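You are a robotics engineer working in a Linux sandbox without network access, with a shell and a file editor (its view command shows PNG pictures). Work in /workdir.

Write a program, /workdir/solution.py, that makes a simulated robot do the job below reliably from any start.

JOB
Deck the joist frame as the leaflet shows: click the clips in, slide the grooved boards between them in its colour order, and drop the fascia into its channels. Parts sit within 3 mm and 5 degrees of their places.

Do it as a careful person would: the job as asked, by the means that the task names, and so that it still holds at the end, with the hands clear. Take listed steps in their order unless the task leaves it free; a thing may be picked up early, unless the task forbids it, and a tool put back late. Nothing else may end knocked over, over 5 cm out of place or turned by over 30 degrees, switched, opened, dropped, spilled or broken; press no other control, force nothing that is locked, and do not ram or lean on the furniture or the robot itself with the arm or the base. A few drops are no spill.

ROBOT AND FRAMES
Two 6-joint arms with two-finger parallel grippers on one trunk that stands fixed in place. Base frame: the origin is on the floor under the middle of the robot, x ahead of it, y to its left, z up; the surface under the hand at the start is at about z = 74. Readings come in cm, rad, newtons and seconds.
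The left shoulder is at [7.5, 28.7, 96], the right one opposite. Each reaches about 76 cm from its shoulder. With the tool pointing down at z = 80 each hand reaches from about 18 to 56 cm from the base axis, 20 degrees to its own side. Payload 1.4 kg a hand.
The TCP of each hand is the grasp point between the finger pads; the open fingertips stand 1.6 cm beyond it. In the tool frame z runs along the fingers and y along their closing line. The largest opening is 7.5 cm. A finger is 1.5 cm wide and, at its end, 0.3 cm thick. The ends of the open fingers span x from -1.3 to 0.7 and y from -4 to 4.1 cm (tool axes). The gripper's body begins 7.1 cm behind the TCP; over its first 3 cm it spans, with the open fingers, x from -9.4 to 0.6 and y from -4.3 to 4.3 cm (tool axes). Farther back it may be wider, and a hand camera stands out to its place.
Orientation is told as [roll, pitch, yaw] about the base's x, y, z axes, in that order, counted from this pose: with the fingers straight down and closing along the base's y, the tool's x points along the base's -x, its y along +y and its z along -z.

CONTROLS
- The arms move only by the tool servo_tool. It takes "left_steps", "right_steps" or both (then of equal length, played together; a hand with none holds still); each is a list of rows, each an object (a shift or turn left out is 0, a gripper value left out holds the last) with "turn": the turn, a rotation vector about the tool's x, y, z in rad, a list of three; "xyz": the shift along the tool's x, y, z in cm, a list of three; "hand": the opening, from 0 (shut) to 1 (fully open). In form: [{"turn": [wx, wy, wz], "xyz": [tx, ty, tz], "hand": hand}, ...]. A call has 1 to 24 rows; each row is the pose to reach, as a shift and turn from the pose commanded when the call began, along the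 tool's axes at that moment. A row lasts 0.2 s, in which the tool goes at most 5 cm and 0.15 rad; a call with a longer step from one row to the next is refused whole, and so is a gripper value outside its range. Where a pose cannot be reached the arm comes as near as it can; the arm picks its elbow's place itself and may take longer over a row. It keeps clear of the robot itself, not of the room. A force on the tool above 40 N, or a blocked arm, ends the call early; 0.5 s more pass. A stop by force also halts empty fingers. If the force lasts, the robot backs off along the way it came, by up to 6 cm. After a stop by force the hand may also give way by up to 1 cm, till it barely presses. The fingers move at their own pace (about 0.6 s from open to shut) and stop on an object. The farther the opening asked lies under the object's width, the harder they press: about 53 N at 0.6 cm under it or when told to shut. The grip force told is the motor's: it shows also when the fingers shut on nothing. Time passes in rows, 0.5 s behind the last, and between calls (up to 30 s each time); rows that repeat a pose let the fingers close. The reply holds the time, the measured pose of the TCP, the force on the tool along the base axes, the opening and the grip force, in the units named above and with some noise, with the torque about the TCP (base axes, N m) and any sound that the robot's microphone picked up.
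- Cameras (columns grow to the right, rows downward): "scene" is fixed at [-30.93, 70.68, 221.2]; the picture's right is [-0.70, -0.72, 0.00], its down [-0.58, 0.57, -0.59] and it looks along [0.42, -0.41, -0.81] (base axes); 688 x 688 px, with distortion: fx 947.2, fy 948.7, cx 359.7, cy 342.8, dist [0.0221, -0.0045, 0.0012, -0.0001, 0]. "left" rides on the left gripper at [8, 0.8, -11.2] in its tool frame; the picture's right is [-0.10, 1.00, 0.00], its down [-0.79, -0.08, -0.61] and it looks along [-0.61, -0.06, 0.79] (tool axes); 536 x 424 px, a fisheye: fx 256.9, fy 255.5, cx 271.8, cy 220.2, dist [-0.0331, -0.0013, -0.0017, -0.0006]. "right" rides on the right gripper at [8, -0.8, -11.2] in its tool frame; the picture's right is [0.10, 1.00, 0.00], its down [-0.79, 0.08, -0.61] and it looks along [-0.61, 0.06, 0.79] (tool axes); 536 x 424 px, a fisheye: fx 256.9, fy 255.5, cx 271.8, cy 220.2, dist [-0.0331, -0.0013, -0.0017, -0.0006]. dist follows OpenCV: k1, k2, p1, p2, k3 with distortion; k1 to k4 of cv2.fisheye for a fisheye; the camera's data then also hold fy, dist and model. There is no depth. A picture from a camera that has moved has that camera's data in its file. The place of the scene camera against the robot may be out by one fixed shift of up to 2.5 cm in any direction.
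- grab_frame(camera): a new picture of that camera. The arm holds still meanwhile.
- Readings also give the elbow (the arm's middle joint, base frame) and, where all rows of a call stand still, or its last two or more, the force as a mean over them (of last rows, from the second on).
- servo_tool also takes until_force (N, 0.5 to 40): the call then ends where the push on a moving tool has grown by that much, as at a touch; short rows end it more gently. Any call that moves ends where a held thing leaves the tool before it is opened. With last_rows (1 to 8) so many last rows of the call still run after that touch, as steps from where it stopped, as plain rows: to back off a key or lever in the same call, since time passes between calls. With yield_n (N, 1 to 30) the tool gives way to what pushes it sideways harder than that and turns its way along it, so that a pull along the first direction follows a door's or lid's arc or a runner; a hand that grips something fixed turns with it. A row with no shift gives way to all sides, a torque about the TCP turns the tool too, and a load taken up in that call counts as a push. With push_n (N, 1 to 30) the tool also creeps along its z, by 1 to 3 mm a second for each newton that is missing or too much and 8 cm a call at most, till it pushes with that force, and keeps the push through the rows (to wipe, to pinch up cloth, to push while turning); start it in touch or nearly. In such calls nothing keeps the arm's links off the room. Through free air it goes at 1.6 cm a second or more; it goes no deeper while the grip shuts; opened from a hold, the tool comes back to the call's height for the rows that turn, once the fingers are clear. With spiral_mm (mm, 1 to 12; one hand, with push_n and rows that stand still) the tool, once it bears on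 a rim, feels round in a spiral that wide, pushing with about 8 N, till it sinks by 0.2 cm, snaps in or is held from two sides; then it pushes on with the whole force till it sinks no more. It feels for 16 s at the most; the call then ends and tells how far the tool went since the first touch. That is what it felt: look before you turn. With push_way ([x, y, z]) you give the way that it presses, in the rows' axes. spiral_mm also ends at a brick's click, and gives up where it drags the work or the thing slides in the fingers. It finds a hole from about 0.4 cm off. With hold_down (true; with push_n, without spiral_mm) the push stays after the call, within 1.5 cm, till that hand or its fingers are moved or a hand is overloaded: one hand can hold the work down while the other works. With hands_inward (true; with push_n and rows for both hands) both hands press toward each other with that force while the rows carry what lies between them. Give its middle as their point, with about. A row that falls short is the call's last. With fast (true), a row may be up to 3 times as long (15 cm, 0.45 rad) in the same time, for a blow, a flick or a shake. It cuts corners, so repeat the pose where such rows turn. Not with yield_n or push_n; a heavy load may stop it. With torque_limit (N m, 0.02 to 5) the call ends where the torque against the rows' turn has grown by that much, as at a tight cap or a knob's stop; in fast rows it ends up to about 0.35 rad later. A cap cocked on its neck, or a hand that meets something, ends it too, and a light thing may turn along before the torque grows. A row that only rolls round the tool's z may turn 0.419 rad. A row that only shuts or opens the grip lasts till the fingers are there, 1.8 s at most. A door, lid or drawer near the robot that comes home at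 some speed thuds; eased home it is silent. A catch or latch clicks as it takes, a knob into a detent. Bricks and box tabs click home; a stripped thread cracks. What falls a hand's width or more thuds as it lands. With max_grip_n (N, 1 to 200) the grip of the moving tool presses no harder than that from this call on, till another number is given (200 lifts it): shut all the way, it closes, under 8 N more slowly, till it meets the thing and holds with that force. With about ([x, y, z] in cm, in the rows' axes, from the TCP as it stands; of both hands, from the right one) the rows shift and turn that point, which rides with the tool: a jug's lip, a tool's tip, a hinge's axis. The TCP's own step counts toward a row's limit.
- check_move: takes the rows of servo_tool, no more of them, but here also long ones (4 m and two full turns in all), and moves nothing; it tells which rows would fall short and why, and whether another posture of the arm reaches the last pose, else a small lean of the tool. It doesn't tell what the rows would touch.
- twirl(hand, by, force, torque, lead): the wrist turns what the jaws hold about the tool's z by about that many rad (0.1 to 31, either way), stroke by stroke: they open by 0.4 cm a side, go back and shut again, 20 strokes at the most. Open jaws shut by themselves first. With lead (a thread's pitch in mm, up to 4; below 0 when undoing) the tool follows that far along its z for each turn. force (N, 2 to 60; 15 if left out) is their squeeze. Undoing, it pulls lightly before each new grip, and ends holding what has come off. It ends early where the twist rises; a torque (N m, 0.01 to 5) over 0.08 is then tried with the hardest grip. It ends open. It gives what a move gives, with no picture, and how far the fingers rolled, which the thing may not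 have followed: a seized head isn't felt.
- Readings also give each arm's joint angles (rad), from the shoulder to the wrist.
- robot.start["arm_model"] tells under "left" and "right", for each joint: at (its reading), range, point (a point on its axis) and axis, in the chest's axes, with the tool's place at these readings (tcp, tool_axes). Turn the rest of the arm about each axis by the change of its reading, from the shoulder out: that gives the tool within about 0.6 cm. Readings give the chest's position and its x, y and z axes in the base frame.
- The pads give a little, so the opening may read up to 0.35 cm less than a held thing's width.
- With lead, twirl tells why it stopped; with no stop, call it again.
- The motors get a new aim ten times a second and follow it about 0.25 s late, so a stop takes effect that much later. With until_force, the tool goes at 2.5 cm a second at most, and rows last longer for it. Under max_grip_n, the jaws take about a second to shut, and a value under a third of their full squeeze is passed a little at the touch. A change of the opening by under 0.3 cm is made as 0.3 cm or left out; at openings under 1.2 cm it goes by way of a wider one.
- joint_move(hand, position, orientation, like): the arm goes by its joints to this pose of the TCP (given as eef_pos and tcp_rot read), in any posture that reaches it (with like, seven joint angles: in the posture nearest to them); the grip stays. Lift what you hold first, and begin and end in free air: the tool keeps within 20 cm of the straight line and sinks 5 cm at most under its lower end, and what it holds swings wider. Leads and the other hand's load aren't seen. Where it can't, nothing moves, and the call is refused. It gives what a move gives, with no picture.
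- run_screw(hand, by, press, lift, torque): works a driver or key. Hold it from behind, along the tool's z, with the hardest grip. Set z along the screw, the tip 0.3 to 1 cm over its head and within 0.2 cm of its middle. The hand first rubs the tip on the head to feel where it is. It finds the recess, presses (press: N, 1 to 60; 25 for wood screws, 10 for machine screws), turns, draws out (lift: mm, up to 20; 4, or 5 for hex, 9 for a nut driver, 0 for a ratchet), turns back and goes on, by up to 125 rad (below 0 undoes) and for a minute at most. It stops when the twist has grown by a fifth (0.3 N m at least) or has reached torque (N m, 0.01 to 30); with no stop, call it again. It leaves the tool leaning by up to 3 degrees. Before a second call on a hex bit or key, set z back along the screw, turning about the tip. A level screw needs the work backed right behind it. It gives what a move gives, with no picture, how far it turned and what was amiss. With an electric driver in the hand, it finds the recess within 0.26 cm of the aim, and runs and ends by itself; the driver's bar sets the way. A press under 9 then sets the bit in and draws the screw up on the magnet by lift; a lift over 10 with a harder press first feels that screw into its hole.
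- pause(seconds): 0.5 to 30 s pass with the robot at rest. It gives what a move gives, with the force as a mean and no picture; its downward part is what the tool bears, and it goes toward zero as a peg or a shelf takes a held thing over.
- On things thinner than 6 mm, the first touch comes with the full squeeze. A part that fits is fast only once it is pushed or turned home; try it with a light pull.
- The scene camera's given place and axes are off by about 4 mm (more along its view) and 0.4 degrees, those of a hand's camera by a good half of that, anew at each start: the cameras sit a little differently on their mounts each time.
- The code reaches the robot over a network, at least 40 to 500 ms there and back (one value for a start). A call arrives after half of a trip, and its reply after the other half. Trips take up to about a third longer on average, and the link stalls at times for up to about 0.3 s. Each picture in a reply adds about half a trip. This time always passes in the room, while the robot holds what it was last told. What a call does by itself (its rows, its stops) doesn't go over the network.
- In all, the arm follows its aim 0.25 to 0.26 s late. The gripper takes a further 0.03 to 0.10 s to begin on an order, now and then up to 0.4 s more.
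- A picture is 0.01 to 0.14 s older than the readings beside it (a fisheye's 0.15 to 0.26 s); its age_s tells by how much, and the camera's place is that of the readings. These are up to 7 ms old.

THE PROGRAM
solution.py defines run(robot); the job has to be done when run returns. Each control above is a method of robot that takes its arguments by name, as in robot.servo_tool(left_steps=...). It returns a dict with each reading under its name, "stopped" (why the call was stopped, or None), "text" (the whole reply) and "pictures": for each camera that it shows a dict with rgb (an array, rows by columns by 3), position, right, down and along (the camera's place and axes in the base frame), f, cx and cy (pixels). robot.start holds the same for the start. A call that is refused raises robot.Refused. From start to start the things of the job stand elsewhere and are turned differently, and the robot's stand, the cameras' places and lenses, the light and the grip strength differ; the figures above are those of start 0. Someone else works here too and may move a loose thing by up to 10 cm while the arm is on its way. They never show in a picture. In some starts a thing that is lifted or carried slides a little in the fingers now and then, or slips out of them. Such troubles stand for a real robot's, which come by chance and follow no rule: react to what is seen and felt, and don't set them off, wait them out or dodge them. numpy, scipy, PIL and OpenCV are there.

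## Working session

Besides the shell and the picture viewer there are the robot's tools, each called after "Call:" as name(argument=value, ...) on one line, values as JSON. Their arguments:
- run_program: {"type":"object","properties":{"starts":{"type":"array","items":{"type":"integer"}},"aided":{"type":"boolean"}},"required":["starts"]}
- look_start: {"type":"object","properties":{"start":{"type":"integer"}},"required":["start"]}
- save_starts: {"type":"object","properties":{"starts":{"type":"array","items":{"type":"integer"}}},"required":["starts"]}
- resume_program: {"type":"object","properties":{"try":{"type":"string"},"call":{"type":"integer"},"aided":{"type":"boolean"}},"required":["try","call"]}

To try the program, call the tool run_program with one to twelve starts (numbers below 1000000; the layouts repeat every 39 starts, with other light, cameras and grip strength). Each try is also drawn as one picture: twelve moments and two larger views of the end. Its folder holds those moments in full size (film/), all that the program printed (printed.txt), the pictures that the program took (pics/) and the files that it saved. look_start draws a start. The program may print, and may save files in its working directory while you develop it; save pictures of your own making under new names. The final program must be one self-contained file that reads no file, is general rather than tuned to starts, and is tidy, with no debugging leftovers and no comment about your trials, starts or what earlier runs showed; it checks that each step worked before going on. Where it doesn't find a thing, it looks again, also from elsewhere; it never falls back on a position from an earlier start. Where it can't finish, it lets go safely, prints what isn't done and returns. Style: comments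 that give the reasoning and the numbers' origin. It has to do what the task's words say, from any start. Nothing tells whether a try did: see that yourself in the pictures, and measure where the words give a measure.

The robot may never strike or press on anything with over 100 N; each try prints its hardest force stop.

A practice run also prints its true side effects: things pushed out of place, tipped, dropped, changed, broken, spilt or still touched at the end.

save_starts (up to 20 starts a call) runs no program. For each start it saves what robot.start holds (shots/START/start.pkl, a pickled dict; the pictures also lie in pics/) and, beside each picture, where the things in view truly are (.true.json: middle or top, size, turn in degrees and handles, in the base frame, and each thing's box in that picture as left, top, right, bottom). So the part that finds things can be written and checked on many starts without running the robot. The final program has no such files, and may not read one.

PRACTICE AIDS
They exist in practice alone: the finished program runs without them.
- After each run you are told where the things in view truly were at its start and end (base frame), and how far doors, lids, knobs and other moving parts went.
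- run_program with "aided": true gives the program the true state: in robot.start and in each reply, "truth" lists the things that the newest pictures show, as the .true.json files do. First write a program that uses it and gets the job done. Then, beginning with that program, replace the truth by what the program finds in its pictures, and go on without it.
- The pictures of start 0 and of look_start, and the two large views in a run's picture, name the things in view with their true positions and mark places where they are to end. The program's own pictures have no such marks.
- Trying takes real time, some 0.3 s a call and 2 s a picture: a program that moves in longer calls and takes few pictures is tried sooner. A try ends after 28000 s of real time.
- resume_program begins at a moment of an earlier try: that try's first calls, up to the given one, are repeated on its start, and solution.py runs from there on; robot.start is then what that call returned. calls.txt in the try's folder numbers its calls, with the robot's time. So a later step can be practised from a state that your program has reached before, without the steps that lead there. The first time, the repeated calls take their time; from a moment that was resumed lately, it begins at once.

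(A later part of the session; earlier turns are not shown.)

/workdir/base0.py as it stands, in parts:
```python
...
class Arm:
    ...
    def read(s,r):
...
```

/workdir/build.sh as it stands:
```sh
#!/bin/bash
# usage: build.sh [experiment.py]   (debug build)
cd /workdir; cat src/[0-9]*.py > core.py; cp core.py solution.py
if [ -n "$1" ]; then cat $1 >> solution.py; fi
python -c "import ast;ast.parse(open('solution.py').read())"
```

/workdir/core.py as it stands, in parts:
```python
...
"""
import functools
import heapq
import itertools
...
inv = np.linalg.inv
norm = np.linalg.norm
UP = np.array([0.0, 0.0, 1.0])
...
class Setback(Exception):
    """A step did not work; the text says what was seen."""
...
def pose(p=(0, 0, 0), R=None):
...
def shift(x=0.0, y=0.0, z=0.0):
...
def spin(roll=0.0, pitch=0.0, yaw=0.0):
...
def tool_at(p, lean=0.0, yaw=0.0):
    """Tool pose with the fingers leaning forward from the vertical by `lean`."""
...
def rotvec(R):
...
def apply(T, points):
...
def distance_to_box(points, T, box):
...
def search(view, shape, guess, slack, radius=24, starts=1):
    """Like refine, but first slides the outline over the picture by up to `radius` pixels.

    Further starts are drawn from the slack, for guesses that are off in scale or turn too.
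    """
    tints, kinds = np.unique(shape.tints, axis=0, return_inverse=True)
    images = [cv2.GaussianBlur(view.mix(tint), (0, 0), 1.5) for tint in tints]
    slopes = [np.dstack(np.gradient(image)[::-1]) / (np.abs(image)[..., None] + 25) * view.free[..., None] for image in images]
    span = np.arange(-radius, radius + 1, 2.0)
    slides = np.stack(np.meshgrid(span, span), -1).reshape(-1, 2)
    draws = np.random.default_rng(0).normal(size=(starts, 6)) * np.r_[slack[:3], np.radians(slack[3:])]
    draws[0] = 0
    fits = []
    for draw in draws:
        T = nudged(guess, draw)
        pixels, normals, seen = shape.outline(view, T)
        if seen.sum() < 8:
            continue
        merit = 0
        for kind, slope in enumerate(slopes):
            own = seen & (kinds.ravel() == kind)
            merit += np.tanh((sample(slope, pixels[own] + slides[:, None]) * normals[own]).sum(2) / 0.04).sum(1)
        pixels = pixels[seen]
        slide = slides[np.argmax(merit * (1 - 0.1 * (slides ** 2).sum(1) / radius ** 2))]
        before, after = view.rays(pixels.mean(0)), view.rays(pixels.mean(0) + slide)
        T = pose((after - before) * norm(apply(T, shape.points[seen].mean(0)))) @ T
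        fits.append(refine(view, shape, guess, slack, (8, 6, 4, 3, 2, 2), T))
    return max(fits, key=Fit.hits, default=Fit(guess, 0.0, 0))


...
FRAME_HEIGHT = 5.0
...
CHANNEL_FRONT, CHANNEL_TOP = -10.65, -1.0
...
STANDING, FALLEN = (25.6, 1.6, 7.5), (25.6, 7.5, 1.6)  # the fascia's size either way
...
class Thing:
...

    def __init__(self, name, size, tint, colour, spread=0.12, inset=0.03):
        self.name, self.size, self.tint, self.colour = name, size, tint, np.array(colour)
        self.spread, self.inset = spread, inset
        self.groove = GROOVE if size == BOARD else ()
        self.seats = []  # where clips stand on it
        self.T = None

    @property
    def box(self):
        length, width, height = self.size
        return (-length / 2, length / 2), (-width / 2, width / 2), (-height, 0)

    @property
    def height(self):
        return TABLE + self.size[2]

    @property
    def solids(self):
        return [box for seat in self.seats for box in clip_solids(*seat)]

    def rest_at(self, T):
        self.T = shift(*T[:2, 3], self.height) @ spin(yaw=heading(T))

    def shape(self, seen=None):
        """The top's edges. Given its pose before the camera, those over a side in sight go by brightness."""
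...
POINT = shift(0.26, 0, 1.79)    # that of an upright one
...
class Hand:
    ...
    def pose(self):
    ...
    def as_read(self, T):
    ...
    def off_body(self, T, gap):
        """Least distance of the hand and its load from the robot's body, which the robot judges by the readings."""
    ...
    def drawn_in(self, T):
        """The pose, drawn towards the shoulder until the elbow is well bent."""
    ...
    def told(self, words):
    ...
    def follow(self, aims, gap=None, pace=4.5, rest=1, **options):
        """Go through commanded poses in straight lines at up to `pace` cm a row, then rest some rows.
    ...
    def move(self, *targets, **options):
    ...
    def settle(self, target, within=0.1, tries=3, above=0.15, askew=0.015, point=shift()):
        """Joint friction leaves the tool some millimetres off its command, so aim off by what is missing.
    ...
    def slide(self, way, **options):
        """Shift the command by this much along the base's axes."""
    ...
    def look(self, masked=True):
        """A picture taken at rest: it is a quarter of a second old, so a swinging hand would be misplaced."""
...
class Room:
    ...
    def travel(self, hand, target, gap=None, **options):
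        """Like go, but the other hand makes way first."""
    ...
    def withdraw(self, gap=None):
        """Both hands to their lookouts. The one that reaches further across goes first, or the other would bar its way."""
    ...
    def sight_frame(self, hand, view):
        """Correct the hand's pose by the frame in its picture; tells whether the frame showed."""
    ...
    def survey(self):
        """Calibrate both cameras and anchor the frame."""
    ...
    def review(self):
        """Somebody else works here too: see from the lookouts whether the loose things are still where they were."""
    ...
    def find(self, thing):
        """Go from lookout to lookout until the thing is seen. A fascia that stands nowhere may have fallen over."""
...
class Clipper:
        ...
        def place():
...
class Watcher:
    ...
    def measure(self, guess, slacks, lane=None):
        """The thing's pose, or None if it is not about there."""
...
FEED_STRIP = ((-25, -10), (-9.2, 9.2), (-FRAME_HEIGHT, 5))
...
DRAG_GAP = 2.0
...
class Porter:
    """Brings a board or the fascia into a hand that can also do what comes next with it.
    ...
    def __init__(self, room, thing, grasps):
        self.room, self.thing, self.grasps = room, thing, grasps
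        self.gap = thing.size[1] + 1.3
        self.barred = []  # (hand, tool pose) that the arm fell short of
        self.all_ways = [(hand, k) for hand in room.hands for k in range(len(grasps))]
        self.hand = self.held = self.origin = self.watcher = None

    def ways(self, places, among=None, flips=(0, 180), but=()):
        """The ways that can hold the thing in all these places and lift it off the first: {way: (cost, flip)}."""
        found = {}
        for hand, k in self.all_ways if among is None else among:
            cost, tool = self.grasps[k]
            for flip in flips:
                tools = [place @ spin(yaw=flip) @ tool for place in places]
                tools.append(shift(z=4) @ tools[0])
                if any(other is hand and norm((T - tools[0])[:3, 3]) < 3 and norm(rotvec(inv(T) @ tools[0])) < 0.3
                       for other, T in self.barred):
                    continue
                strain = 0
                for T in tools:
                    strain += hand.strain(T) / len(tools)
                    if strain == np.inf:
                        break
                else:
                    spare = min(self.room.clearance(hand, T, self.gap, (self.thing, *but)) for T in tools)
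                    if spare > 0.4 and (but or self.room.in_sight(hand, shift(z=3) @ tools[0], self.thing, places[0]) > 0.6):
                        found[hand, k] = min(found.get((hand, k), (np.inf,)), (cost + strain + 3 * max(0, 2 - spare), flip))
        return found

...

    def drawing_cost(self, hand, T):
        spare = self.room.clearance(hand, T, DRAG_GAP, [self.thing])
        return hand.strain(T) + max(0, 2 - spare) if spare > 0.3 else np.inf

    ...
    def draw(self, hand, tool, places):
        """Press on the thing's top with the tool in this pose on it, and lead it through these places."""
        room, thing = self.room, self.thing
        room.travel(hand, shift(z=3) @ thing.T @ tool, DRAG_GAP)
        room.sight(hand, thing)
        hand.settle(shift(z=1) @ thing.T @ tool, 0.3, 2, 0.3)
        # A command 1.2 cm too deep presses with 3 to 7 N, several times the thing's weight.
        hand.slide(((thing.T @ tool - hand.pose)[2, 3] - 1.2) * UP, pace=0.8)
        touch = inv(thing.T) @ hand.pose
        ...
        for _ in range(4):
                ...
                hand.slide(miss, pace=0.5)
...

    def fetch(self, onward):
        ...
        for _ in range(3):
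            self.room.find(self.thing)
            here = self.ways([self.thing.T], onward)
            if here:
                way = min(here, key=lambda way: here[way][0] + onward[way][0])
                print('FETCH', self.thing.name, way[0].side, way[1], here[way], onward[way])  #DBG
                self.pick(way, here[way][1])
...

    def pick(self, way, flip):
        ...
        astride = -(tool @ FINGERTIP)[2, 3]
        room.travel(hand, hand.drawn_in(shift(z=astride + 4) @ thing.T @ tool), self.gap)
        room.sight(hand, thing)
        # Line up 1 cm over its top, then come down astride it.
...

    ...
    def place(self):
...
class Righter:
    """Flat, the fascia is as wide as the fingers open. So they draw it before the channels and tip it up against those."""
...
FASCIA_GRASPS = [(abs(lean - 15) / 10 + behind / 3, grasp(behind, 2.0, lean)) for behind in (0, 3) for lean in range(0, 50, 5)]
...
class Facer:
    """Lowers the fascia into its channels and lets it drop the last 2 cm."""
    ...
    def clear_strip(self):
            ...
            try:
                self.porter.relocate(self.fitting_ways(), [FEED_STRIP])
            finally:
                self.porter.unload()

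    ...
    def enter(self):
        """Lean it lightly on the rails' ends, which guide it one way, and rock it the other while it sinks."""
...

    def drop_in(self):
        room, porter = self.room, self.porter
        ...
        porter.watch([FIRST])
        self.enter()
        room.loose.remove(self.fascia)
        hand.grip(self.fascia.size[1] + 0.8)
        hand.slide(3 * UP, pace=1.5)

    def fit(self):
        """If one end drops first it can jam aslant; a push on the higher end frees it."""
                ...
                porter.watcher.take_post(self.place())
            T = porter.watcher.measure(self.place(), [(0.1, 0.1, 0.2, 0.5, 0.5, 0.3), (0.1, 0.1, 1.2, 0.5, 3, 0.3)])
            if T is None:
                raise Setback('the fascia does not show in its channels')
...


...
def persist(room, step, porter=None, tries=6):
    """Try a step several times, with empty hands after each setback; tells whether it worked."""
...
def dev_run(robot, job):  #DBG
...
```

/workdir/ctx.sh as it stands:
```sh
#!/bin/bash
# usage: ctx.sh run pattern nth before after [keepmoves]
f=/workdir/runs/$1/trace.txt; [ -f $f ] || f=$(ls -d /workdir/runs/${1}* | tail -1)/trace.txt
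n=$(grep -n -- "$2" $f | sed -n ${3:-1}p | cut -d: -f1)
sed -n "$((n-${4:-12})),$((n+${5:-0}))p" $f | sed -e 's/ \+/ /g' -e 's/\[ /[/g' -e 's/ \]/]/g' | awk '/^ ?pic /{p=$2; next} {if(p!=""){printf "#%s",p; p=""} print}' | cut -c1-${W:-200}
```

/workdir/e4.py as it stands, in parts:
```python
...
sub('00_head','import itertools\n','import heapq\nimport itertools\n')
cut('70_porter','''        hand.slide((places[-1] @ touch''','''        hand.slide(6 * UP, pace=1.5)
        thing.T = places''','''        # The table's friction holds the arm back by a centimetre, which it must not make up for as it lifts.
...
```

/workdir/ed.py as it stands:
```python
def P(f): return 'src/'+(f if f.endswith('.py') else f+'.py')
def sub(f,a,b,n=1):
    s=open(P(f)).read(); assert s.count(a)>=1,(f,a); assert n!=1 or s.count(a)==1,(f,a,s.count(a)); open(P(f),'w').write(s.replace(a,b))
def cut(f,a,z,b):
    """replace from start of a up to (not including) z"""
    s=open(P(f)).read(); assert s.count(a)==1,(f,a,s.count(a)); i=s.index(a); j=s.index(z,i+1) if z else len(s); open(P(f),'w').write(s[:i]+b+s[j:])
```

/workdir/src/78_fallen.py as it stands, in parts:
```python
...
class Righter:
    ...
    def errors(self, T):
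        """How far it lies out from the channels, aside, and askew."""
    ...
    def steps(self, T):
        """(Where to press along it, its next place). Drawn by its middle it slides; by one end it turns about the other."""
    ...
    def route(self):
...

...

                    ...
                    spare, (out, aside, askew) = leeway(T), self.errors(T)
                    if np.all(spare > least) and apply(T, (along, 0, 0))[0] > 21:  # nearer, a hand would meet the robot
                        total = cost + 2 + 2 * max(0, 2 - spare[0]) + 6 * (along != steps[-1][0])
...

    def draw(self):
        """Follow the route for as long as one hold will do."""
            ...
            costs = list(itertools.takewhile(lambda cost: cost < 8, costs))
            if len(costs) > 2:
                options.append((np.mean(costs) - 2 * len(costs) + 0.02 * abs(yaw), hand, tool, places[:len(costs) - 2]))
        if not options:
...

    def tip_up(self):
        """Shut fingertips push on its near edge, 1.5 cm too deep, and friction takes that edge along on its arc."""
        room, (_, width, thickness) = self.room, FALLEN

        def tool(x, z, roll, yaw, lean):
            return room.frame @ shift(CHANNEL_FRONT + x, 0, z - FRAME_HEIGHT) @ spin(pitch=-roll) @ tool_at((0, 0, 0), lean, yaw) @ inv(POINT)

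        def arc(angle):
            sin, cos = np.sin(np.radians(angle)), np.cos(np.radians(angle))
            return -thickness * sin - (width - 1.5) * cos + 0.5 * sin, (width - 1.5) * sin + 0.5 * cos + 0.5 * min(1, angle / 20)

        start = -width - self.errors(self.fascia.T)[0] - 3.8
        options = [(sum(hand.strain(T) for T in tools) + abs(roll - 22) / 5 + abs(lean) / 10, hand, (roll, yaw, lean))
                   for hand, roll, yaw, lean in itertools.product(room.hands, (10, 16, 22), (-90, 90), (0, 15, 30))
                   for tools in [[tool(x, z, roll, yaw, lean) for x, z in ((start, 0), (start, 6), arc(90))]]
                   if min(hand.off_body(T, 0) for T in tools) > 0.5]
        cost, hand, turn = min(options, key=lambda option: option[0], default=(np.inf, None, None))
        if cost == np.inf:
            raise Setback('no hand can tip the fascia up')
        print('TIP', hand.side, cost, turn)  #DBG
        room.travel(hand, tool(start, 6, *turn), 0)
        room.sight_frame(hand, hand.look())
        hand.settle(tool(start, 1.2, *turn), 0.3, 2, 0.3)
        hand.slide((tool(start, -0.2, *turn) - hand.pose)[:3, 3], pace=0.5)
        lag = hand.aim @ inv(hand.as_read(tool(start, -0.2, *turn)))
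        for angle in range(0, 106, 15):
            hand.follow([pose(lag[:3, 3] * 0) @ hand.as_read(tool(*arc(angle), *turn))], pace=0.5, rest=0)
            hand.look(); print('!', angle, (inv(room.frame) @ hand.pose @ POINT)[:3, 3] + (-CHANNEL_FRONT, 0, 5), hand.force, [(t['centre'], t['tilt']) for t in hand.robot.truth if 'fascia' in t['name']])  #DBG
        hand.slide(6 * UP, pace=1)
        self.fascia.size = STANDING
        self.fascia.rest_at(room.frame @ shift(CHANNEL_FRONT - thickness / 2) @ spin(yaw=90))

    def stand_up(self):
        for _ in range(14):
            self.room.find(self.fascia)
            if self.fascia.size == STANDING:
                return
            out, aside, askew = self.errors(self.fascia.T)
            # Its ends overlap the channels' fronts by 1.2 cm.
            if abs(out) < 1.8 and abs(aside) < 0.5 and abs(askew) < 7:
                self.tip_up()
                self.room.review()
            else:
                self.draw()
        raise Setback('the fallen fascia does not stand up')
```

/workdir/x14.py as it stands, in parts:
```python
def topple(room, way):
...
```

```bash
cd /workdir && grep -n -E "DRAW|Setback|spotted fascia|TIP| at \[" runs/045_start57/trace.txt | grep -v " t=" | sed -e 's/ \+/ /g' | cut -c1-200 | head -12; W=170 ./ctx.sh 045_start57 TIP 1 0 28; echo; W=250 ./ctx.sh 045_start70 "Setback" 1 5 0;  W=250 ./ctx.sh 045_start70 "Setback" 3 5 0
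```

```text
19:spotted fascia [ 29.75 -27.83 81.5 ] [ 0. 0. -90.5]
146:spotted fascia [ 33.44 -27.88 75.6 ] [ 0. 0. -90.81]
147:DRAW right 0 15 [0, 0, 0, 0, 0, 0, 0, 0, 0, 0, 0, 0, 0, 0, 0] [ 3.66 -27.76 -0.77] [ 0. 0. -0.77]
153: at [ 32.86 -27.93 75.6 ] [ 0. 0. -91.54] twist [ 0.64 1.39 -0.68]
167: at [38.17 -1.08 75.6 ] [ 0. 0. -95.01] twist [-0.76 1.84 -0.29]
168:DRAW left -10 1 [-10, 0] [-1.05 -0.96 -4.97] [ 0.06 -0.92 0. ]
174: at [38.29 -1.14 75.6 ] [ 0. 0. -94.86] twist [1.55 1.86 0.74]
186: at [37.3 -1.06 75.6 ] [ 0. 0. -91.56] twist [1.81 1.58 0.58]
187:DRAW left 0 1 [0] [-0.18 -0.94 -1.52] [ 0. 0. -1.52]
192: at [37.22 -1.13 75.6 ] [ 0. 0. -91.27] twist [2.38 1.29 0.77]
205: at [37.36 -0.46 75.6 ] [ 0. 0. -91.28] twist [2.29 1.44 0.75]
206:TIP left 0.0 (22, -90, 0)
TIP left 0.0 (22, -90, 0)
 l t=159.3 n=24 at [30.85 -0.28 81.67] lag [-0.08 0.09 0.01] F [0.4 -0.1 0.5] gap 0.0/40 
#20 frame 0.96/262 offset [0.68 1.31 -0.41] twist [2.53 0.81 0.48]
 l t=162.2 n=7 at [31.09 -0.37 76.99] lag [0.08 0.09 0.14] F [0.7 -0.1 0.6] gap 0.0/40 
 l t=164.3 n=6 at [30.96 -0.43 75.6] lag [0.11 0.04 0.29] F [0.6 0.7 2.4] gap 0.0/40 
 l t=168.6 n=17 at [34.64 -0.4 75.83] lag [-1.35 -0.02 -0.33] F [-4. 0.8 -0.1] gap 0.0/40 
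#21! 0 [-7.43 -0.03 0.14] [-4. 0.8 -0.1] [([38.7, -0.3, 74.8], 90)]
 l t=171.5 n=7 at [34.68 -0.14 76.99] lag [-1.23 0.24 -1.08] F [-1.6 -0.8 -2.] gap 0.0/41 
#22! 15 [-7.4 0.25 1.3] [-1.6 -0.8 -2.] [([38.7, -0.3, 74.8], 90)]
 l t=174.0 n=5 at [35.89 -0.43 78.95] lag [-0.36 -0.05 -0.64] F [0.3 1.4 0.3] gap 0.0/40 
#23! 30 [-6.14 -0.06 3.28] [0.3 1.4 0.3] [([38.7, -0.3, 74.8], 90)]
 l t=176.5 n=5 at [36.65 -0.43 80.18] lag [-0.32 -0.05 -0.58] F [0. -0.7 -0.8] gap 0.0/40 
#24! 45 [-5.37 -0.06 4.51] [0. -0.7 -0.8] [([38.7, -0.3, 74.8], 90)]
 l t=178.9 n=5 at [37.75 -0.35 81.18] lag [-0.29 0.03 -0.43] F [0.5 -0.3 -0.1] gap 0.0/40 
#25! 60 [-4.26 0.03 5.52] [0.5 -0.3 -0.1] [([38.7, -0.3, 74.8], 90)]
 l t=181.4 n=5 at [39.31 -0.49 82.2] lag [-0.07 -0.11 0.12] F [-1.4 0.8 0.2] gap 0.0/40 
#26! 75 [-2.68 -0.12 6.54] [-1.4 0.8 0.2] [([38.7, -0.3, 74.8], 90)]
 l t=183.9 n=5 at [40.91 -0.39 82.28] lag [0.02 -0.01 0.12] F [-0.6 1.3 0.4] gap 0.0/40 
#27! 90 [-1.07 -0.01 6.62] [-0.6 1.3 0.4] [([38.7, -0.3, 74.8], 90)]
 l t=186.6 n=6 at [42.45 -0.37 81.99] lag [-0.04 0.01 0.16] F [-1.1 1.1 0.5] gap 0.0/41 

 fascia 0.55/176 like [0.95]
spotted fascia [24.85 -9.8 75.6] [0. 0. -64.24]
DRAW right -10 2 [-10, -10, 0, 0, 0, 0, 0, 0, 0, 0, 0, -10, -10, 0] [2.28 -19.53 25.7] [-0.67 -18.53 11.7]
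 l t=63.6 n=11 at [28.03 44.81 101.7] lag [0.03 -0.19 -0.3] F [0.2 -0.9 -0.1] gap 7.5/0 
 r t=67.4 n=21 at [21. -2.39 86.85] lag [0.42 -1.85 6.46] F [-3. -4.4 -0.5] gap 1.96/0 ["right hand out of reach, approached as far as the arm can: row 16 (row 16: the arm would meet the robot's body; short by 1.4 cm and 0.035 rad)"]
Setback: the right arm was stopped on its way.
Setback: the fascia has been moved.
! 63.6 83.1 the fascia has been moved
DRAW left -10 2 [-10, -10, 0, 0, 0, 0, 0, 0, 0, 0, 0, -10, -10, 0] [2.46 -19.56 25.62] [-0.49 -18.56 11.62]
 r t=88.6 n=21 at [27.76 -45. 101.75] lag [-0.24 -0. -0.25] F [-0.4 0.1 -0.9] gap 1.96/0 
 l t=92.3 n=23 at [21.16 2.11 87.3] lag [0.63 3.62 7.04] F [-0.9 2.6 0.] gap 2.0/0 ["left hand out of reach, approached as far as the arm can: row 15 (row 15: the arm would meet the robot's body; short by 0.6 cm and 0.017 rad)"]
Setback: the left arm was stopped on its way.
```

```bash
cd /workdir && cat > x15.py <<'EOF'
exec(open('/workdir/x14.py').read().split('def job')[0])
def tip_test(self, gap, depth, roll):
    room, (_, width, thickness) = self.room, FALLEN
    hand=room.left; yaw=-90
    def tool(x, z):
        T=room.frame @ shift(CHANNEL_FRONT + x, 0, z - FRAME_HEIGHT) @ spin(pitch=-roll) @ tool_at((0, 0, 0), 0, yaw) @ inv(POINT)
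        return pose(T[:3,1]*np.sign(T[0,1])*gap/2)@T
    def arc(angle):
        sin, cos = np.sin(np.radians(angle)), np.cos(np.radians(angle))
        d=np.interp(angle,(20,50),(depth,1.0))
        return -thickness * sin - (width - d) * cos + 0.5 * sin, (width - d) * sin + 0.5 * cos + 0.5 * min(1, angle / 20)
    start=-width-3.5
    room.travel(hand, tool(start, 6), gap)
    room.sight_frame(hand, hand.look())
    hand.settle(tool(start, 1.2), 0.3, 2, 0.3)
    hand.slide((tool(start, -0.2) - hand.pose)[:3, 3], pace=0.5)
    print('! test',gap,depth,roll)
    for angle in (0,15,30,45,60,75,90):
        hand.follow([hand.as_read(tool(*arc(angle)))], pace=0.5, rest=0)
        hand.look(); tr=[(t['centre'], t['tilt']) for t in hand.robot.truth if 'fascia' in t['name']]
        T=hand.pose@POINT; T=pose(-T[:3,1]*np.sign(T[0,1])*gap/2)@T
        print('!', angle, (inv(room.frame) @ T)[:3, 3] + (-CHANNEL_FRONT, 0, 5), hand.force, tr)
        if angle==30 and tr and tr[0][1]>85: break
    hand.slide(6 * UP, pace=1)
    hand.look(); tr=[t['tilt'] for t in hand.robot.truth if 'fascia' in t['name']]
    return tr and tr[0]<45
def job(room):
    room.survey()
    p=topple(room,np.array([-1,0,0]) if room.fascia.T[0,3]-room.frame[0,3]>-19 else np.array([1,0,0]))
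    r=Righter(p)
    def tip():
        for a in [(0,3,22),(0,4.5,30),(7.5,2,30),(7.5,3.5,30)]:
            if tip_test(r,*a): break
        raise RuntimeError
    r.tip_up=tip
    persist(room, r.stand_up, tries=3)
def run(robot): dev_run(robot,job)
EOF
python3 - <<'EOF'
s=open('/workdir/x15.py').read()
s=s.replace("exec(open('/workdir/x14.py').read().split('def job')[0])\n",open('/workdir/x14.py').read().split('def job')[0])
open('/workdir/x15.py','w').write(s)
EOF
./build.sh x15.py
```

```text
(no output)
```

Call:
run_program(starts=[57], aided=true)

```text
start 57: the program ran to its end; ended at 220 s after 104 calls; force stops 0; side effects: none; picture: runs/046_start57/film.png
truly, at the start (base frame, cm): grey grooved board middle [55.5, 20.1, 75.2], turned -81.0 degrees; beige grooved board middle [64.0, 32.7, 75.2], turned 82.0 degrees; red grooved board middle [34.6, 24.2, 75.2], turned -25.0 degrees; white fascia board middle [29.5, -27.8, 77.7], turned -91.0 degrees; black deck clip middle [47.8, -20.2, 76.6], turned -81.0 degrees; black deck clip middle [48.4, -23.9, 76.6], turned -81.0 degrees; black deck clip middle [49.1, -27.7, 76.6], turned -81.0 degrees; black deck clip middle [49.7, -31.4, 76.6], turned -81.0 degrees; black deck clip middle [52.8, -19.3, 76.6], turned -81.0 degrees; black deck clip middle [53.4, -23.1, 76.6], turned -81.0 degrees; black deck clip middle [54.0, -26.8, 76.6], turned -81.0 degrees; black deck clip middle [54.6, -30.6, 76.6], turned -81.0 degrees; folded blue t-shirt middle [44.7, -65.2, 77.1], turned -89.0 degrees; folded blue t-shirt middle [45.0, -64.8, 75.0], turned -91.0 degrees; clip holder middle [51.2, -25.4, 75.0], turned -81.0 degrees
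truly, at the end (base frame, cm): grey grooved board middle [55.5, 20.1, 75.2], turned -81.0 degrees; beige grooved board middle [64.0, 32.7, 75.2], turned 82.0 degrees; red grooved board middle [34.6, 24.2, 75.2], turned -25.0 degrees; white fascia board middle [38.7, -0.6, 74.8], turned -90.0 degrees; black deck clip middle [47.8, -20.2, 76.6], turned -81.0 degrees; black deck clip middle [48.4, -23.9, 76.6], turned -81.0 degrees; black deck clip middle [49.1, -27.7, 76.6], turned -81.0 degrees; black deck clip middle [49.7, -31.4, 76.6], turned -81.0 degrees; black deck clip middle [52.8, -19.3, 76.6], turned -81.0 degrees; black deck clip middle [53.4, -23.1, 76.6], turned -81.0 degrees; black deck clip middle [54.0, -26.8, 76.6], turned -81.0 degrees; black deck clip middle [54.6, -30.6, 76.6], turned -81.0 degrees; clip holder middle [51.2, -25.4, 75.0], turned -81.0 degrees; folded blue t-shirt middle [44.7, -65.2, 77.1], turned -89.0 degrees; folded blue t-shirt middle [45.0, -64.8, 75.0], turned -91.0 degrees; deck leaflet middle [80.1, -5.7, 87.3], turned -98.0 degrees
Traceback (most recent call last):
  File "solution.py", line 2345, in dev_run
    try: job(dev_room(robot))  #DBG
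         ~~~^^^^^^^^^^^^^^^^^
  File "solution.py", line 2393, in job
    persist(room, r.stand_up, tries=3)
    ~~~~~~~^^^^^^^^^^^^^^^^^^^^^^^^^^^
  File "solution.py", line 2283, in persist
    step()
    ~~~~^^
  File "solution.py", line 2138, in stand_up
    self.tip_up()
    ~~~~~~~~~~~^^
  File "solution.py", line 2391, in tip
    raise RuntimeError
RuntimeError

! test 0 3 22
! 0 [-7.31  0.19 -0.08] [-6.2  1.   1.4] [([38.7, -0.6, 74.8], 90)]
! 15 [-7.3   0.2   0.17] [-3.6 -2.6 -3.7] [([38.7, -0.6, 74.9], 91)]
! 30 [-7.39  0.23  1.88] [-3.9 -0.3 -1.7] [([38.7, -0.6, 75.7], 105)]
! test 0 4.5 30
! 0 [-7.19  0.28 -0.05] [-11.5   0.9   6.2] [([38.7, -0.6, 74.8], 90)]
! 15 [-7.19  0.25  0.03] [-10.3  -0.3   0.9] [([38.7, -0.6, 74.8], 90)]
! 30 [-7.31  0.34  0.8 ] [-4.8 -2.1 -2. ] [([38.7, -0.6, 75.0], 94)]
! test 7.5 2 30
! 0 [-7.23  0.16  0.27] [-4.3  1.4  0.6] [([38.7, -0.6, 74.8], 90)]
! 15 [-7.21  0.22  1.03] [-3.4  0.  -2. ] [([38.7, -0.6, 74.9], 92)]
! 30 [-6.42  0.39  3.04] [-0.3 -0.5 -1.1] [([38.7, -0.6, 74.8], 90)]
! test 7.5 3.5 30
! 0 [-7.13  0.36  0.04] [-7.5  1.8  3. ] [([38.7, -0.6, 74.8], 90)]
! 15 [-7.12  0.32  0.19] [-5.1  0.4 -1.4] [([38.7, -0.6, 74.8], 90)]
! 30 [-7.27  0.34  1.71] [-3.1 -0.8 -1.2] [([38.7, -0.6, 75.6], 102)]
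 37 pics 124s
```

```bash
cd /workdir && sed -i 's/if angle==30 and tr and tr\[0\]\[1\]>85: break/if angle==45 and tr and abs(tr[0][1]-90)<5: break/; s/return tr and tr\[0\]<45/return tr and abs(tr[0]-90)>45/; s/(0,15,30,45,60,75,90)/(0,15,30,45,60,75,90,105)/; s/np.interp(angle,(20,50),(depth,1.0))/np.interp(angle,(40,75),(depth,1.0))/' x15.py && ./build.sh x15.py
```

```text
(no output)
```

Call:
run_program(starts=[57], aided=true)

```text
start 57: the program ran to its end; ended at 330 s after 180 calls; force stops 0; side effects: none; picture: runs/047_start57/film.png
truly, at the start (base frame, cm): grey grooved board middle [55.5, 20.1, 75.2], turned -81.0 degrees; beige grooved board middle [64.0, 32.7, 75.2], turned 82.0 degrees; red grooved board middle [34.6, 24.2, 75.2], turned -25.0 degrees; white fascia board middle [29.5, -27.8, 77.7], turned -91.0 degrees; black deck clip middle [47.8, -20.2, 76.6], turned -81.0 degrees; black deck clip middle [48.4, -23.9, 76.6], turned -81.0 degrees; black deck clip middle [49.1, -27.7, 76.6], turned -81.0 degrees; black deck clip middle [49.7, -31.4, 76.6], turned -81.0 degrees; black deck clip middle [52.8, -19.3, 76.6], turned -81.0 degrees; black deck clip middle [53.4, -23.1, 76.6], turned -81.0 degrees; black deck clip middle [54.0, -26.8, 76.6], turned -81.0 degrees; black deck clip middle [54.6, -30.6, 76.6], turned -81.0 degrees; folded blue t-shirt middle [44.7, -65.2, 77.1], turned -89.0 degrees; folded blue t-shirt middle [45.0, -64.8, 75.0], turned -91.0 degrees; clip holder middle [51.2, -25.4, 75.0], turned -81.0 degrees
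truly, at the end (base frame, cm): grey grooved board middle [55.5, 20.1, 75.2], turned -81.0 degrees; beige grooved board middle [64.0, 32.7, 75.2], turned 82.0 degrees; red grooved board middle [34.6, 24.2, 75.2], turned -25.0 degrees; white fascia board middle [41.6, -0.8, 77.7], turned -90.0 degrees; black deck clip middle [47.8, -20.2, 76.6], turned -81.0 degrees; black deck clip middle [48.4, -23.9, 76.6], turned -81.0 degrees; black deck clip middle [49.1, -27.7, 76.6], turned -81.0 degrees; black deck clip middle [49.7, -31.4, 76.6], turned -81.0 degrees; black deck clip middle [52.8, -19.3, 76.6], turned -81.0 degrees; black deck clip middle [53.4, -23.1, 76.6], turned -81.0 degrees; black deck clip middle [54.0, -26.8, 76.6], turned -81.0 degrees; black deck clip middle [54.6, -30.6, 76.6], turned -81.0 degrees; clip holder middle [51.2, -25.4, 75.0], turned -81.0 degrees; deck leaflet middle [80.1, -5.7, 87.3], turned -98.0 degrees; folded blue t-shirt middle [44.7, -65.2, 77.1], turned -89.0 degrees; folded blue t-shirt middle [45.0, -64.8, 75.0], turned -91.0 degrees
Traceback (most recent call last):
  File "solution.py", line 2345, in dev_run
    try: job(dev_room(robot))  #DBG
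         ~~~^^^^^^^^^^^^^^^^^
  File "solution.py", line 2393, in job
    persist(room, r.stand_up, tries=3)
    ~~~~~~~^^^^^^^^^^^^^^^^^^^^^^^^^^^
  File "solution.py", line 2283, in persist
    step()
    ~~~~^^
  File "solution.py", line 2138, in stand_up
    self.tip_up()
    ~~~~~~~~~~~^^
  File "solution.py", line 2391, in tip
    raise RuntimeError
RuntimeError

! test 0 3 22
! 0 [-7.28  0.15 -0.04] [-7.   1.7  2.3] [([38.7, -0.6, 74.8], 90)]
! 15 [-7.31  0.13  0.21] [-3.1 -1.4 -3.2] [([38.7, -0.6, 74.9], 91)]
! 30 [-7.33  0.17  1.43] [-5.4  0.9 -2.4] [([38.7, -0.6, 75.5], 100)]
! 45 [-7.2   0.23  2.61] [-5.6  0.3 -0.8] [([38.8, -0.6, 76.0], 111)]
! 60 [-6.36  0.33  4.48] [-6.   0.9  2.1] [([39.2, -0.6, 76.9], 129)]
! 75 [-3.59  0.34  6.49] [-2.9  3.9 -0.1] [([40.6, -0.6, 77.8], 161)]
! 90 [-1.38 -0.07  7.01] [-1.   0.6  0.8] [([41.7, -0.6, 77.8], 180)]
! 105 [ 0.51 -0.13  6.85] [-1.2  0.8  0.3] [([37.2, -0.6, 74.8], 90)]
! test 0 4.5 30
! 0 [-7.15  0.21 -0.06] [-12.8   1.    8.3] [([38.7, -0.6, 74.8], 90)]
! 15 [-7.17  0.23  0.02] [-10.5  -1.7   2.1] [([38.7, -0.6, 74.8], 90)]
! 30 [-7.16  0.2   0.11] [-8.7 -1.1 -1.3] [([38.7, -0.6, 74.8], 90)]
! 45 [-7.22  0.18  0.68] [-6.6 -1.  -3.1] [([38.7, -0.6, 75.1], 86)]
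! test 7.5 2 30
! 0 [-7.24  0.27  0.29] [-4.2  1.7  1.2] [([38.7, -0.7, 74.8], 90)]
! 15 [-7.29  0.27  1.06] [-2.4  0.1 -0.9] [([38.7, -0.6, 75.1], 85)]
! 30 [-7.09  0.32  2.51] [-1.6  0.  -1. ] [([38.7, -0.6, 75.5], 79)]
! 45 [-5.66  0.35  4.2 ] [-0.7 -0.3 -0.9] [([38.5, -0.7, 74.8], 90)]
! test 7.5 3.5 30
! 0 [-7.12  0.15  0.12] [-7.1  0.8  2.7] [([38.7, -0.7, 74.8], 90)]
! 15 [-7.13  0.12  0.26] [-4.1  0.2 -2.2] [([38.7, -0.7, 74.8], 90)]
! 30 [-7.17  0.17  1.07] [-5.5  0.1 -2.6] [([38.7, -0.7, 75.2], 84)]
! 45 [-7.15  0.17  2.13] [-3.9  0.2 -1.5] [([38.7, -0.7, 75.7], 75)]
! 60 [-6.53  0.21  4.21] [-3.6  0.3  0.7] [([39.0, -0.7, 76.6], 57)]
! 75 [-4.73  0.25  6.32] [-2.8 -0.3  2.2] [([39.8, -0.7, 77.5], 34)]
! 90 [-1.56  0.15  7.58] [-1.8  1.9  1.4] [([41.3, -0.8, 77.8], 6)]
! 105 [ 0.37 -0.03  7.6 ] [-2.9  1.8  3.7] [([41.7, -0.8, 77.8], 1)]
 58 pics 189s
```

```bash
cd /workdir && cat > e5.py <<'EOF'
from ed import *
s=open('src/78_fallen.py').read()
s=s[:s.index('    def tip_up(self):')]+'''    def tip_up(self):
        """Shut fingertips push it against the channels with 7 N, 3 cm too deep, and their friction takes its near edge up."""
        room, (_, width, thickness) = self.room, FALLEN

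        def tool(x, z, roll, yaw, lean):  # rolled, so that the tips touch before the fingers' backs
            return room.frame @ shift(CHANNEL_FRONT + x, 0, z - FRAME_HEIGHT) @ spin(pitch=-roll) @ tool_at((0, 0, 0), lean, yaw) @ inv(POINT)

        def arc(angle):  # the push eases as it nears the upright, or it would go over the channels' rims
            radius, angle = width - np.interp(angle, (40, 75), (3, 1)), np.radians(angle)
            return (0.5 - thickness) * np.sin(angle) - radius * np.cos(angle), radius * np.sin(angle) + 0.5 * np.cos(angle) + min(angle, 0.5)

        start = self.fascia_front() - 2
        options = [(sum(hand.strain(T) for T in tools) + abs(roll - 22) / 5 + lean / 10, hand, (roll, yaw, lean))
                   for hand, roll, yaw, lean in itertools.product(room.hands, (10, 16, 22), (-90, 90), (0, 15, 30))
                   for tools in [[tool(x, z, roll, yaw, lean) for x, z in ((start, 0), (start, 6), arc(85))]]
                   if min(hand.off_body(T, 0) for T in tools) > 0.5]
        cost, hand, turn = min(options, key=lambda option: option[0], default=(np.inf, None, None))
        if cost == np.inf:
            raise Setback('no hand can tip the fascia up')
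        print('TIP', hand.side, cost, turn)  #DBG
        room.travel(hand, tool(start, 6, *turn), 0)
        room.sight_frame(hand, hand.look())
        hand.settle(tool(start, 1.2, *turn), 0.3, 2, 0.3)
        hand.slide((tool(start, -0.2, *turn) - hand.pose)[:3, 3], pace=0.5)
        hand.move(*(tool(*arc(angle), *turn) for angle in (0, 15, 30, 45, 60, 75, 85)), pace=0.5)
        hand.slide(6 * UP, pace=1)
        self.fascia.size = STANDING
        self.fascia.rest_at(room.frame @ shift(CHANNEL_FRONT - thickness / 2) @ spin(yaw=90))
        room.review()

    def stand_up(self):
        for _ in range(8):
            self.room.find(self.fascia)
            if self.fascia.size == STANDING:
                return
            # Its ends overlap the channels' fronts by 1.2 cm.
            if np.all(np.abs(self.errors(self.fascia.T)) < (1.8, 0.5, 7)):
                return self.tip_up()
            self.draw()
        raise Setback('the fallen fascia does not get before the channels')


'''
s=s.replace("start = self.fascia_front() - 2","start = -width - self.errors(self.fascia.T)[0] - 3.8")
s=s.replace("""                    if np.all(spare > least) and apply(T, (along, 0, 0))[0] > 21:  # nearer, a hand would meet the robot""",
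"""                    # Nearer to the robot than 22 cm, an arm would meet its body.
                    if np.all(spare > least) and min(apply(place, (along, 0, 0))[0] for place in (T, steps[-1][1])) > 22:""")
s=s.replace("""            if len(costs) > 2:
""","""            if len(costs) > 2 and not self.porter.is_barred(hand, T @ tool):
""")
open('src/78_fallen.py','w').write(s)
sub('70_porter','''        self.gap = thing.size[1] + 1.3
''','')
sub('70_porter','''    def ways(self, places,''','''    @property
    def gap(self):
        return self.thing.size[1] + 1.3

    def is_barred(self, hand, tool):
        return any(other is hand and norm((T - tool)[:3, 3]) < 3 and norm(rotvec(inv(T) @ tool)) < 0.3 for other, T in self.barred)

    def ways(self, places,''')
cut('70_porter','''                if any(other is hand and norm((T - tools[0])''','''                    continue
                strain = 0''','''                if self.is_barred(hand, tools[0]):
''')
sub('70_porter','''        room.travel(hand, shift(z=3) @ thing.T @ tool, DRAG_GAP)
''','''        self.approach(hand, thing.T @ tool, 3, DRAG_GAP)
''')
sub('70_porter','''        room.travel(hand, hand.drawn_in(shift(z=astride + 4) @ thing.T @ tool), self.gap)
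''','''        self.approach(hand, thing.T @ tool, astride + 4, self.gap)
''')
sub('70_porter','''    def drawing_cost(self''','''    def approach(self, hand, tool, above, gap):
        try:
            self.room.travel(hand, hand.drawn_in(shift(z=above) @ tool), gap)
        except Setback:
            if hand.told('out of reach'):
                self.barred.append((hand, tool))
            raise

    def drawing_cost(self''')
sub('70_porter','''            self.room.find(self.thing)
            here = self.ways([self.thing.T], onward)
''','''            self.room.find(self.thing)
            if self.thing.size == FALLEN:
                raise Setback('the fascia has fallen over')
            here = self.ways([self.thing.T], onward)
''')
cut('80_fascia','''        self.room.find(self.fascia)
        if distance_to_box''','''            try:
                self.porter.relocate''','''        with contextlib.suppress(Setback):  # if it shows nowhere, it is not in the way either
            self.room.find(self.fascia)
        if self.fascia.T is not None and self.fascia.size == STANDING and \\
                distance_to_box(apply(self.fascia.T, self.fascia.shape().points), self.room.frame, FEED_STRIP).min() < 2:
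''')
sub('80_fascia','''        room.review()
        self.flip =''','''        room.review()
        Righter(porter).stand_up()
        self.flip =''')
sub('80_fascia','''        self.enter()
        room.loose''','''        try:
            self.enter()
        except Slip:
            if self.sight_home() is None:  # else it has dropped in by itself
                raise
        room.loose''')
sub('80_fascia','''            T = porter.watcher.measure(self.place(), [(0.1, 0.1, 0.2, 0.5, 0.5, 0.3), (0.1, 0.1, 1.2, 0.5, 3, 0.3)])
''','''            T = self.sight_home()
''')
sub('80_fascia','''    def drop_in(self):''','''    def sight_home(self):
        """Its pose if it is in the channels, which leave it free only to stand high or aslant."""
        return self.porter.watcher.measure(self.place(), [(0.1, 0.1, 0.2, 0.5, 0.5, 0.3), (0.1, 0.1, 1.2, 0.5, 3, 0.3)])

    def drop_in(self):''')
sub('10_geom','import functools\n','import contextlib\nimport functools\n')
EOF
python3 e5.py && cat > x16.py <<'EOF'
def topple(room, way):
    f=room.fascia; p=Porter(room,f,FASCIA_GRASPS)
    room.find(f); here=p.ways([f.T]); w=min(here,key=lambda w:here[w][0]); hand=w[0]
    f.T=f.T@spin(yaw=here[w][1]); tool=f.T@FASCIA_GRASPS[w[1]][1]
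    side=np.sign(f.T[:3,1]@way); d=f.T[:3,1]*side
    room.travel(hand,pose(-2.5*d+5*UP)@tool,0); room.sight_frame(hand,hand.look())
    hand.move(pose(-2.5*d+0.5*UP)@tool); hand.move(pose(1.5*d+0.5*UP)@tool,pace=0.5); hand.slide(8*UP)
def job(room):
    room.survey()
    topple(room,np.array([-1,0,0]) if room.fascia.T[0,3]-room.frame[0,3]>-19 else np.array([1,0,0]))
    f=Facer(room)
    print('!', persist(room, f.fit, f.porter))
    room.withdraw()
def run(robot): dev_run(robot,job)
EOF
./build.sh x16.py
```

```text
(no output)
```

Call:
run_program(starts=[57,70,3,47], aided=true)

```text
start 57: the program ran to its end; ended at 431 s after 212 calls; force stops 0; side effects: none; picture: runs/048_start57/film.png
truly, at the start (base frame, cm): grey grooved board middle [55.5, 20.1, 75.2], turned -81.0 degrees; beige grooved board middle [64.0, 32.7, 75.2], turned 82.0 degrees; red grooved board middle [34.6, 24.2, 75.2], turned -25.0 degrees; white fascia board middle [29.5, -27.8, 77.7], turned -91.0 degrees; black deck clip middle [47.8, -20.2, 76.6], turned -81.0 degrees; black deck clip middle [48.4, -23.9, 76.6], turned -81.0 degrees; black deck clip middle [49.1, -27.7, 76.6], turned -81.0 degrees; black deck clip middle [49.7, -31.4, 76.6], turned -81.0 degrees; black deck clip middle [52.8, -19.3, 76.6], turned -81.0 degrees; black deck clip middle [53.4, -23.1, 76.6], turned -81.0 degrees; black deck clip middle [54.0, -26.8, 76.6], turned -81.0 degrees; black deck clip middle [54.6, -30.6, 76.6], turned -81.0 degrees; folded blue t-shirt middle [44.7, -65.2, 77.1], turned -89.0 degrees; folded blue t-shirt middle [45.0, -64.8, 75.0], turned -91.0 degrees; clip holder middle [51.2, -25.4, 75.0], turned -81.0 degrees
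truly, at the end (base frame, cm): grey grooved board middle [55.5, 20.1, 75.2], turned -81.0 degrees; beige grooved board middle [64.0, 32.7, 75.2], turned 82.0 degrees; red grooved board middle [34.6, 24.2, 75.2], turned -25.0 degrees; white fascia board middle [43.7, -0.1, 77.8], turned -90.0 degrees; black deck clip middle [47.8, -20.2, 76.6], turned -81.0 degrees; black deck clip middle [48.4, -23.9, 76.6], turned -81.0 degrees; black deck clip middle [49.1, -27.7, 76.6], turned -81.0 degrees; black deck clip middle [49.7, -31.4, 76.6], turned -81.0 degrees; black deck clip middle [52.8, -19.3, 76.6], turned -81.0 degrees; black deck clip middle [53.4, -23.1, 76.6], turned -81.0 degrees; black deck clip middle [54.0, -26.8, 76.6], turned -81.0 degrees; black deck clip middle [54.6, -30.6, 76.6], turned -81.0 degrees; clip holder middle [51.2, -25.4, 75.0], turned -81.0 degrees; orange border piece middle [47.2, 48.9, 75.1], turned -1.0 degrees; brown border piece middle [47.2, 55.5, 75.1], turned 1.0 degrees
! 254.6 122.3 the fallen fascia does not get before the channels
! 348.2 332.3 what the left hand held has slipped out
! True
 52 pics 255s

start 70: the program ran to its end; ended at 260 s after 152 calls; force stops 0; side effects: none; picture: runs/048_start70/film.png
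truly, at the start (base frame, cm): grey grooved board middle [48.4, 31.8, 75.2], turned -101.0 degrees; beige grooved board middle [49.3, 42.2, 75.2], turned -96.0 degrees; red grooved board middle [28.5, 37.9, 75.2], turned 17.0 degrees; white fascia board middle [26.3, -8.3, 77.7], turned -60.0 degrees; black deck clip middle [48.1, -12.5, 76.6], turned -105.0 degrees; black deck clip middle [47.1, -16.2, 76.6], turned -105.0 degrees; black deck clip middle [46.2, -19.9, 76.6], turned -105.0 degrees; black deck clip middle [45.2, -23.6, 76.6], turned -105.0 degrees; black deck clip middle [52.9, -13.8, 76.6], turned -105.0 degrees; black deck clip middle [52.0, -17.5, 76.6], turned -105.0 degrees; black deck clip middle [51.0, -21.1, 76.6], turned -105.0 degrees; black deck clip middle [50.0, -24.8, 76.6], turned -105.0 degrees; folded blue t-shirt middle [34.8, -55.2, 77.1], turned -89.0 degrees; folded blue t-shirt middle [35.1, -54.8, 75.0], turned -91.0 degrees; deck leaflet middle [68.6, 13.8, 87.3], turned -91.0 degrees; clip holder middle [49.1, -18.7, 75.0], turned -105.0 degrees
truly, at the end (base frame, cm): grey grooved board middle [48.4, 31.8, 75.2], turned -101.0 degrees; beige grooved board middle [49.3, 42.2, 75.2], turned -96.0 degrees; red grooved board middle [28.5, 37.9, 75.2], turned 17.0 degrees; white fascia board middle [27.1, 9.6, 74.8], turned -87.0 degrees; black deck clip middle [48.1, -12.5, 76.6], turned -105.0 degrees; black deck clip middle [47.1, -16.2, 76.6], turned -105.0 degrees; black deck clip middle [46.2, -19.9, 76.6], turned -105.0 degrees; black deck clip middle [45.2, -23.6, 76.6], turned -105.0 degrees; black deck clip middle [52.9, -13.8, 76.6], turned -105.0 degrees; black deck clip middle [52.0, -17.5, 76.6], turned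 -105.0 degrees; black deck clip middle [51.0, -21.1, 76.6], turned -105.0 degrees; black deck clip middle [50.0, -24.8, 76.6], turned -105.0 degrees; clip holder middle [49.1, -18.7, 75.0], turned -105.0 degrees; folded blue t-shirt middle [34.8, -55.2, 77.1], turned -89.0 degrees; folded blue t-shirt middle [35.1, -54.8, 75.0], turned -91.0 degrees; orange border piece middle [37.2, 58.9, 75.1], turned -1.0 degrees
! 220.7 166.7 the fallen fascia does not get before the channels
! 234.6 248.3 no hand can tip the fascia up
! 257.1 254.6 no hand can tip the fascia up
! 257.1 254.6 no hand can tip the fascia up
! 257.1 254.6 no hand can tip the fascia up
! 257.1 254.6 no hand can tip the fascia up
! False
 44 pics 163s

start 3: the program ran to its end; ended at 188 s after 123 calls; force stops 0; side effects: none; picture: runs/048_start3/film.png
truly, at the start (base frame, cm): grey grooved board middle [47.0, 27.7, 75.2], turned -82.0 degrees; beige grooved board middle [51.9, 38.5, 75.2], turned -93.0 degrees; red grooved board middle [25.1, 28.2, 75.2], turned -22.0 degrees; white fascia board middle [23.6, -23.0, 77.7], turned -80.0 degrees; black deck clip middle [33.1, -13.5, 76.6], turned -86.0 degrees; black deck clip middle [33.3, -17.2, 76.6], turned -86.0 degrees; black deck clip middle [33.6, -21.0, 76.6], turned -86.0 degrees; black deck clip middle [33.9, -24.8, 76.6], turned -86.0 degrees; black deck clip middle [38.1, -13.1, 76.6], turned -86.0 degrees; black deck clip middle [38.3, -16.9, 76.6], turned -86.0 degrees; black deck clip middle [38.6, -20.7, 76.6], turned -86.0 degrees; black deck clip middle [38.9, -24.5, 76.6], turned -86.0 degrees; clip holder middle [36.0, -19.0, 75.0], turned -86.0 degrees; deck leaflet middle [67.2, -4.3,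 87.3], turned -89.0 degrees
truly, at the end (base frame, cm): grey grooved board middle [47.0, 27.7, 75.2], turned -82.0 degrees; beige grooved board middle [51.9, 38.5, 75.2], turned -93.0 degrees; red grooved board middle [25.1, 28.2, 75.2], turned -22.0 degrees; white fascia board middle [27.3, 5.1, 74.8], turned -88.0 degrees; black deck clip middle [33.3, -13.4, 76.6], turned -87.0 degrees; black deck clip middle [33.6, -17.2, 76.6], turned -87.0 degrees; black deck clip middle [33.8, -21.0, 76.6], turned -87.0 degrees; black deck clip middle [34.0, -24.8, 76.6], turned -87.0 degrees; black deck clip middle [38.3, -13.1, 76.6], turned -87.0 degrees; black deck clip middle [38.6, -16.9, 76.6], turned -87.0 degrees; black deck clip middle [38.8, -20.7, 76.6], turned -87.0 degrees; black deck clip middle [39.0, -24.5, 76.6], turned -87.0 degrees; clip holder middle [36.2, -18.9, 75.0], turned -87.0 degrees; orange border piece middle [37.2, 53.9, 75.1], turned -1.0 degrees; folded blue t-shirt middle [34.7, -60.2, 77.1], turned -89.0 degrees; folded blue t-shirt middle [35.0, -59.8, 75.0], turned -91.0 degrees
! 175.6 103.5 no hand can tip the fascia up
! 181.7 185.6 no hand can tip the fascia up
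! 181.7 187.1 no hand can tip the fascia up
! 181.7 187.1 no hand can tip the fascia up
! 181.7 187.1 no hand can tip the fascia up
! 181.7 187.1 no hand can tip the fascia up
! False
 39 pics 131s

start 47: the program ran to its end; ended at 310 s after 140 calls; force stops 0; side effects: none; picture: runs/048_start47/film.png
truly, at the start (base frame, cm): grey grooved board middle [60.9, 27.0, 75.2], turned -79.0 degrees; beige grooved board middle [57.8, 39.8, 75.2], turned -91.0 degrees; red grooved board middle [38.9, 31.4, 75.2], turned 140.0 degrees; white fascia board middle [35.5, -16.6, 77.7], turned -109.0 degrees; black deck clip middle [45.3, -18.3, 76.6], turned -88.0 degrees; black deck clip middle [45.4, -22.1, 76.6], turned -88.0 degrees; black deck clip middle [45.5, -25.9, 76.6], turned -88.0 degrees; black deck clip middle [45.6, -29.7, 76.6], turned -88.0 degrees; black deck clip middle [50.3, -18.2, 76.6], turned -88.0 degrees; black deck clip middle [50.4, -22.0, 76.6], turned -88.0 degrees; black deck clip middle [50.5, -25.8, 76.6], turned -88.0 degrees; black deck clip middle [50.6, -29.6, 76.6], turned -88.0 degrees; folded blue t-shirt middle [44.8, -60.2, 77.1], turned -89.0 degrees; folded blue t-shirt middle [45.1, -59.8, 75.0], turned -91.0 degrees; clip holder middle [48.0, -24.0, 75.0], turned -88.0 degrees
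truly, at the end (base frame, cm): grey grooved board middle [60.9, 27.0, 75.2], turned -79.0 degrees; beige grooved board middle [57.8, 39.8, 75.2], turned -91.0 degrees; red grooved board middle [38.9, 31.4, 75.2], turned 140.0 degrees; white fascia board middle [43.8, 5.0, 77.7], turned -90.0 degrees; black deck clip middle [45.3, -18.3, 76.6], turned -88.0 degrees; black deck clip middle [45.4, -22.1, 76.6], turned -88.0 degrees; black deck clip middle [45.5, -25.9, 76.6], turned -88.0 degrees; black deck clip middle [45.6, -29.7, 76.6], turned -88.0 degrees; black deck clip middle [50.3, -18.2, 76.6], turned -88.0 degrees; black deck clip middle [50.4, -22.0, 76.6], turned -88.0 degrees; black deck clip middle [50.5, -25.8, 76.6], turned -88.0 degrees; black deck clip middle [50.6, -29.6, 76.6], turned -88.0 degrees; clip holder middle [48.0, -24.0, 75.0], turned -88.0 degrees; orange border piece middle [47.2, 53.9, 75.1], turned -1.0 degrees; folded blue t-shirt middle [44.8, -60.2, 77.1], turned -89.0 degrees; folded blue t-shirt middle [45.1, -59.8, 75.0], turned -91.0 degrees
! True
 39 pics 191s
```

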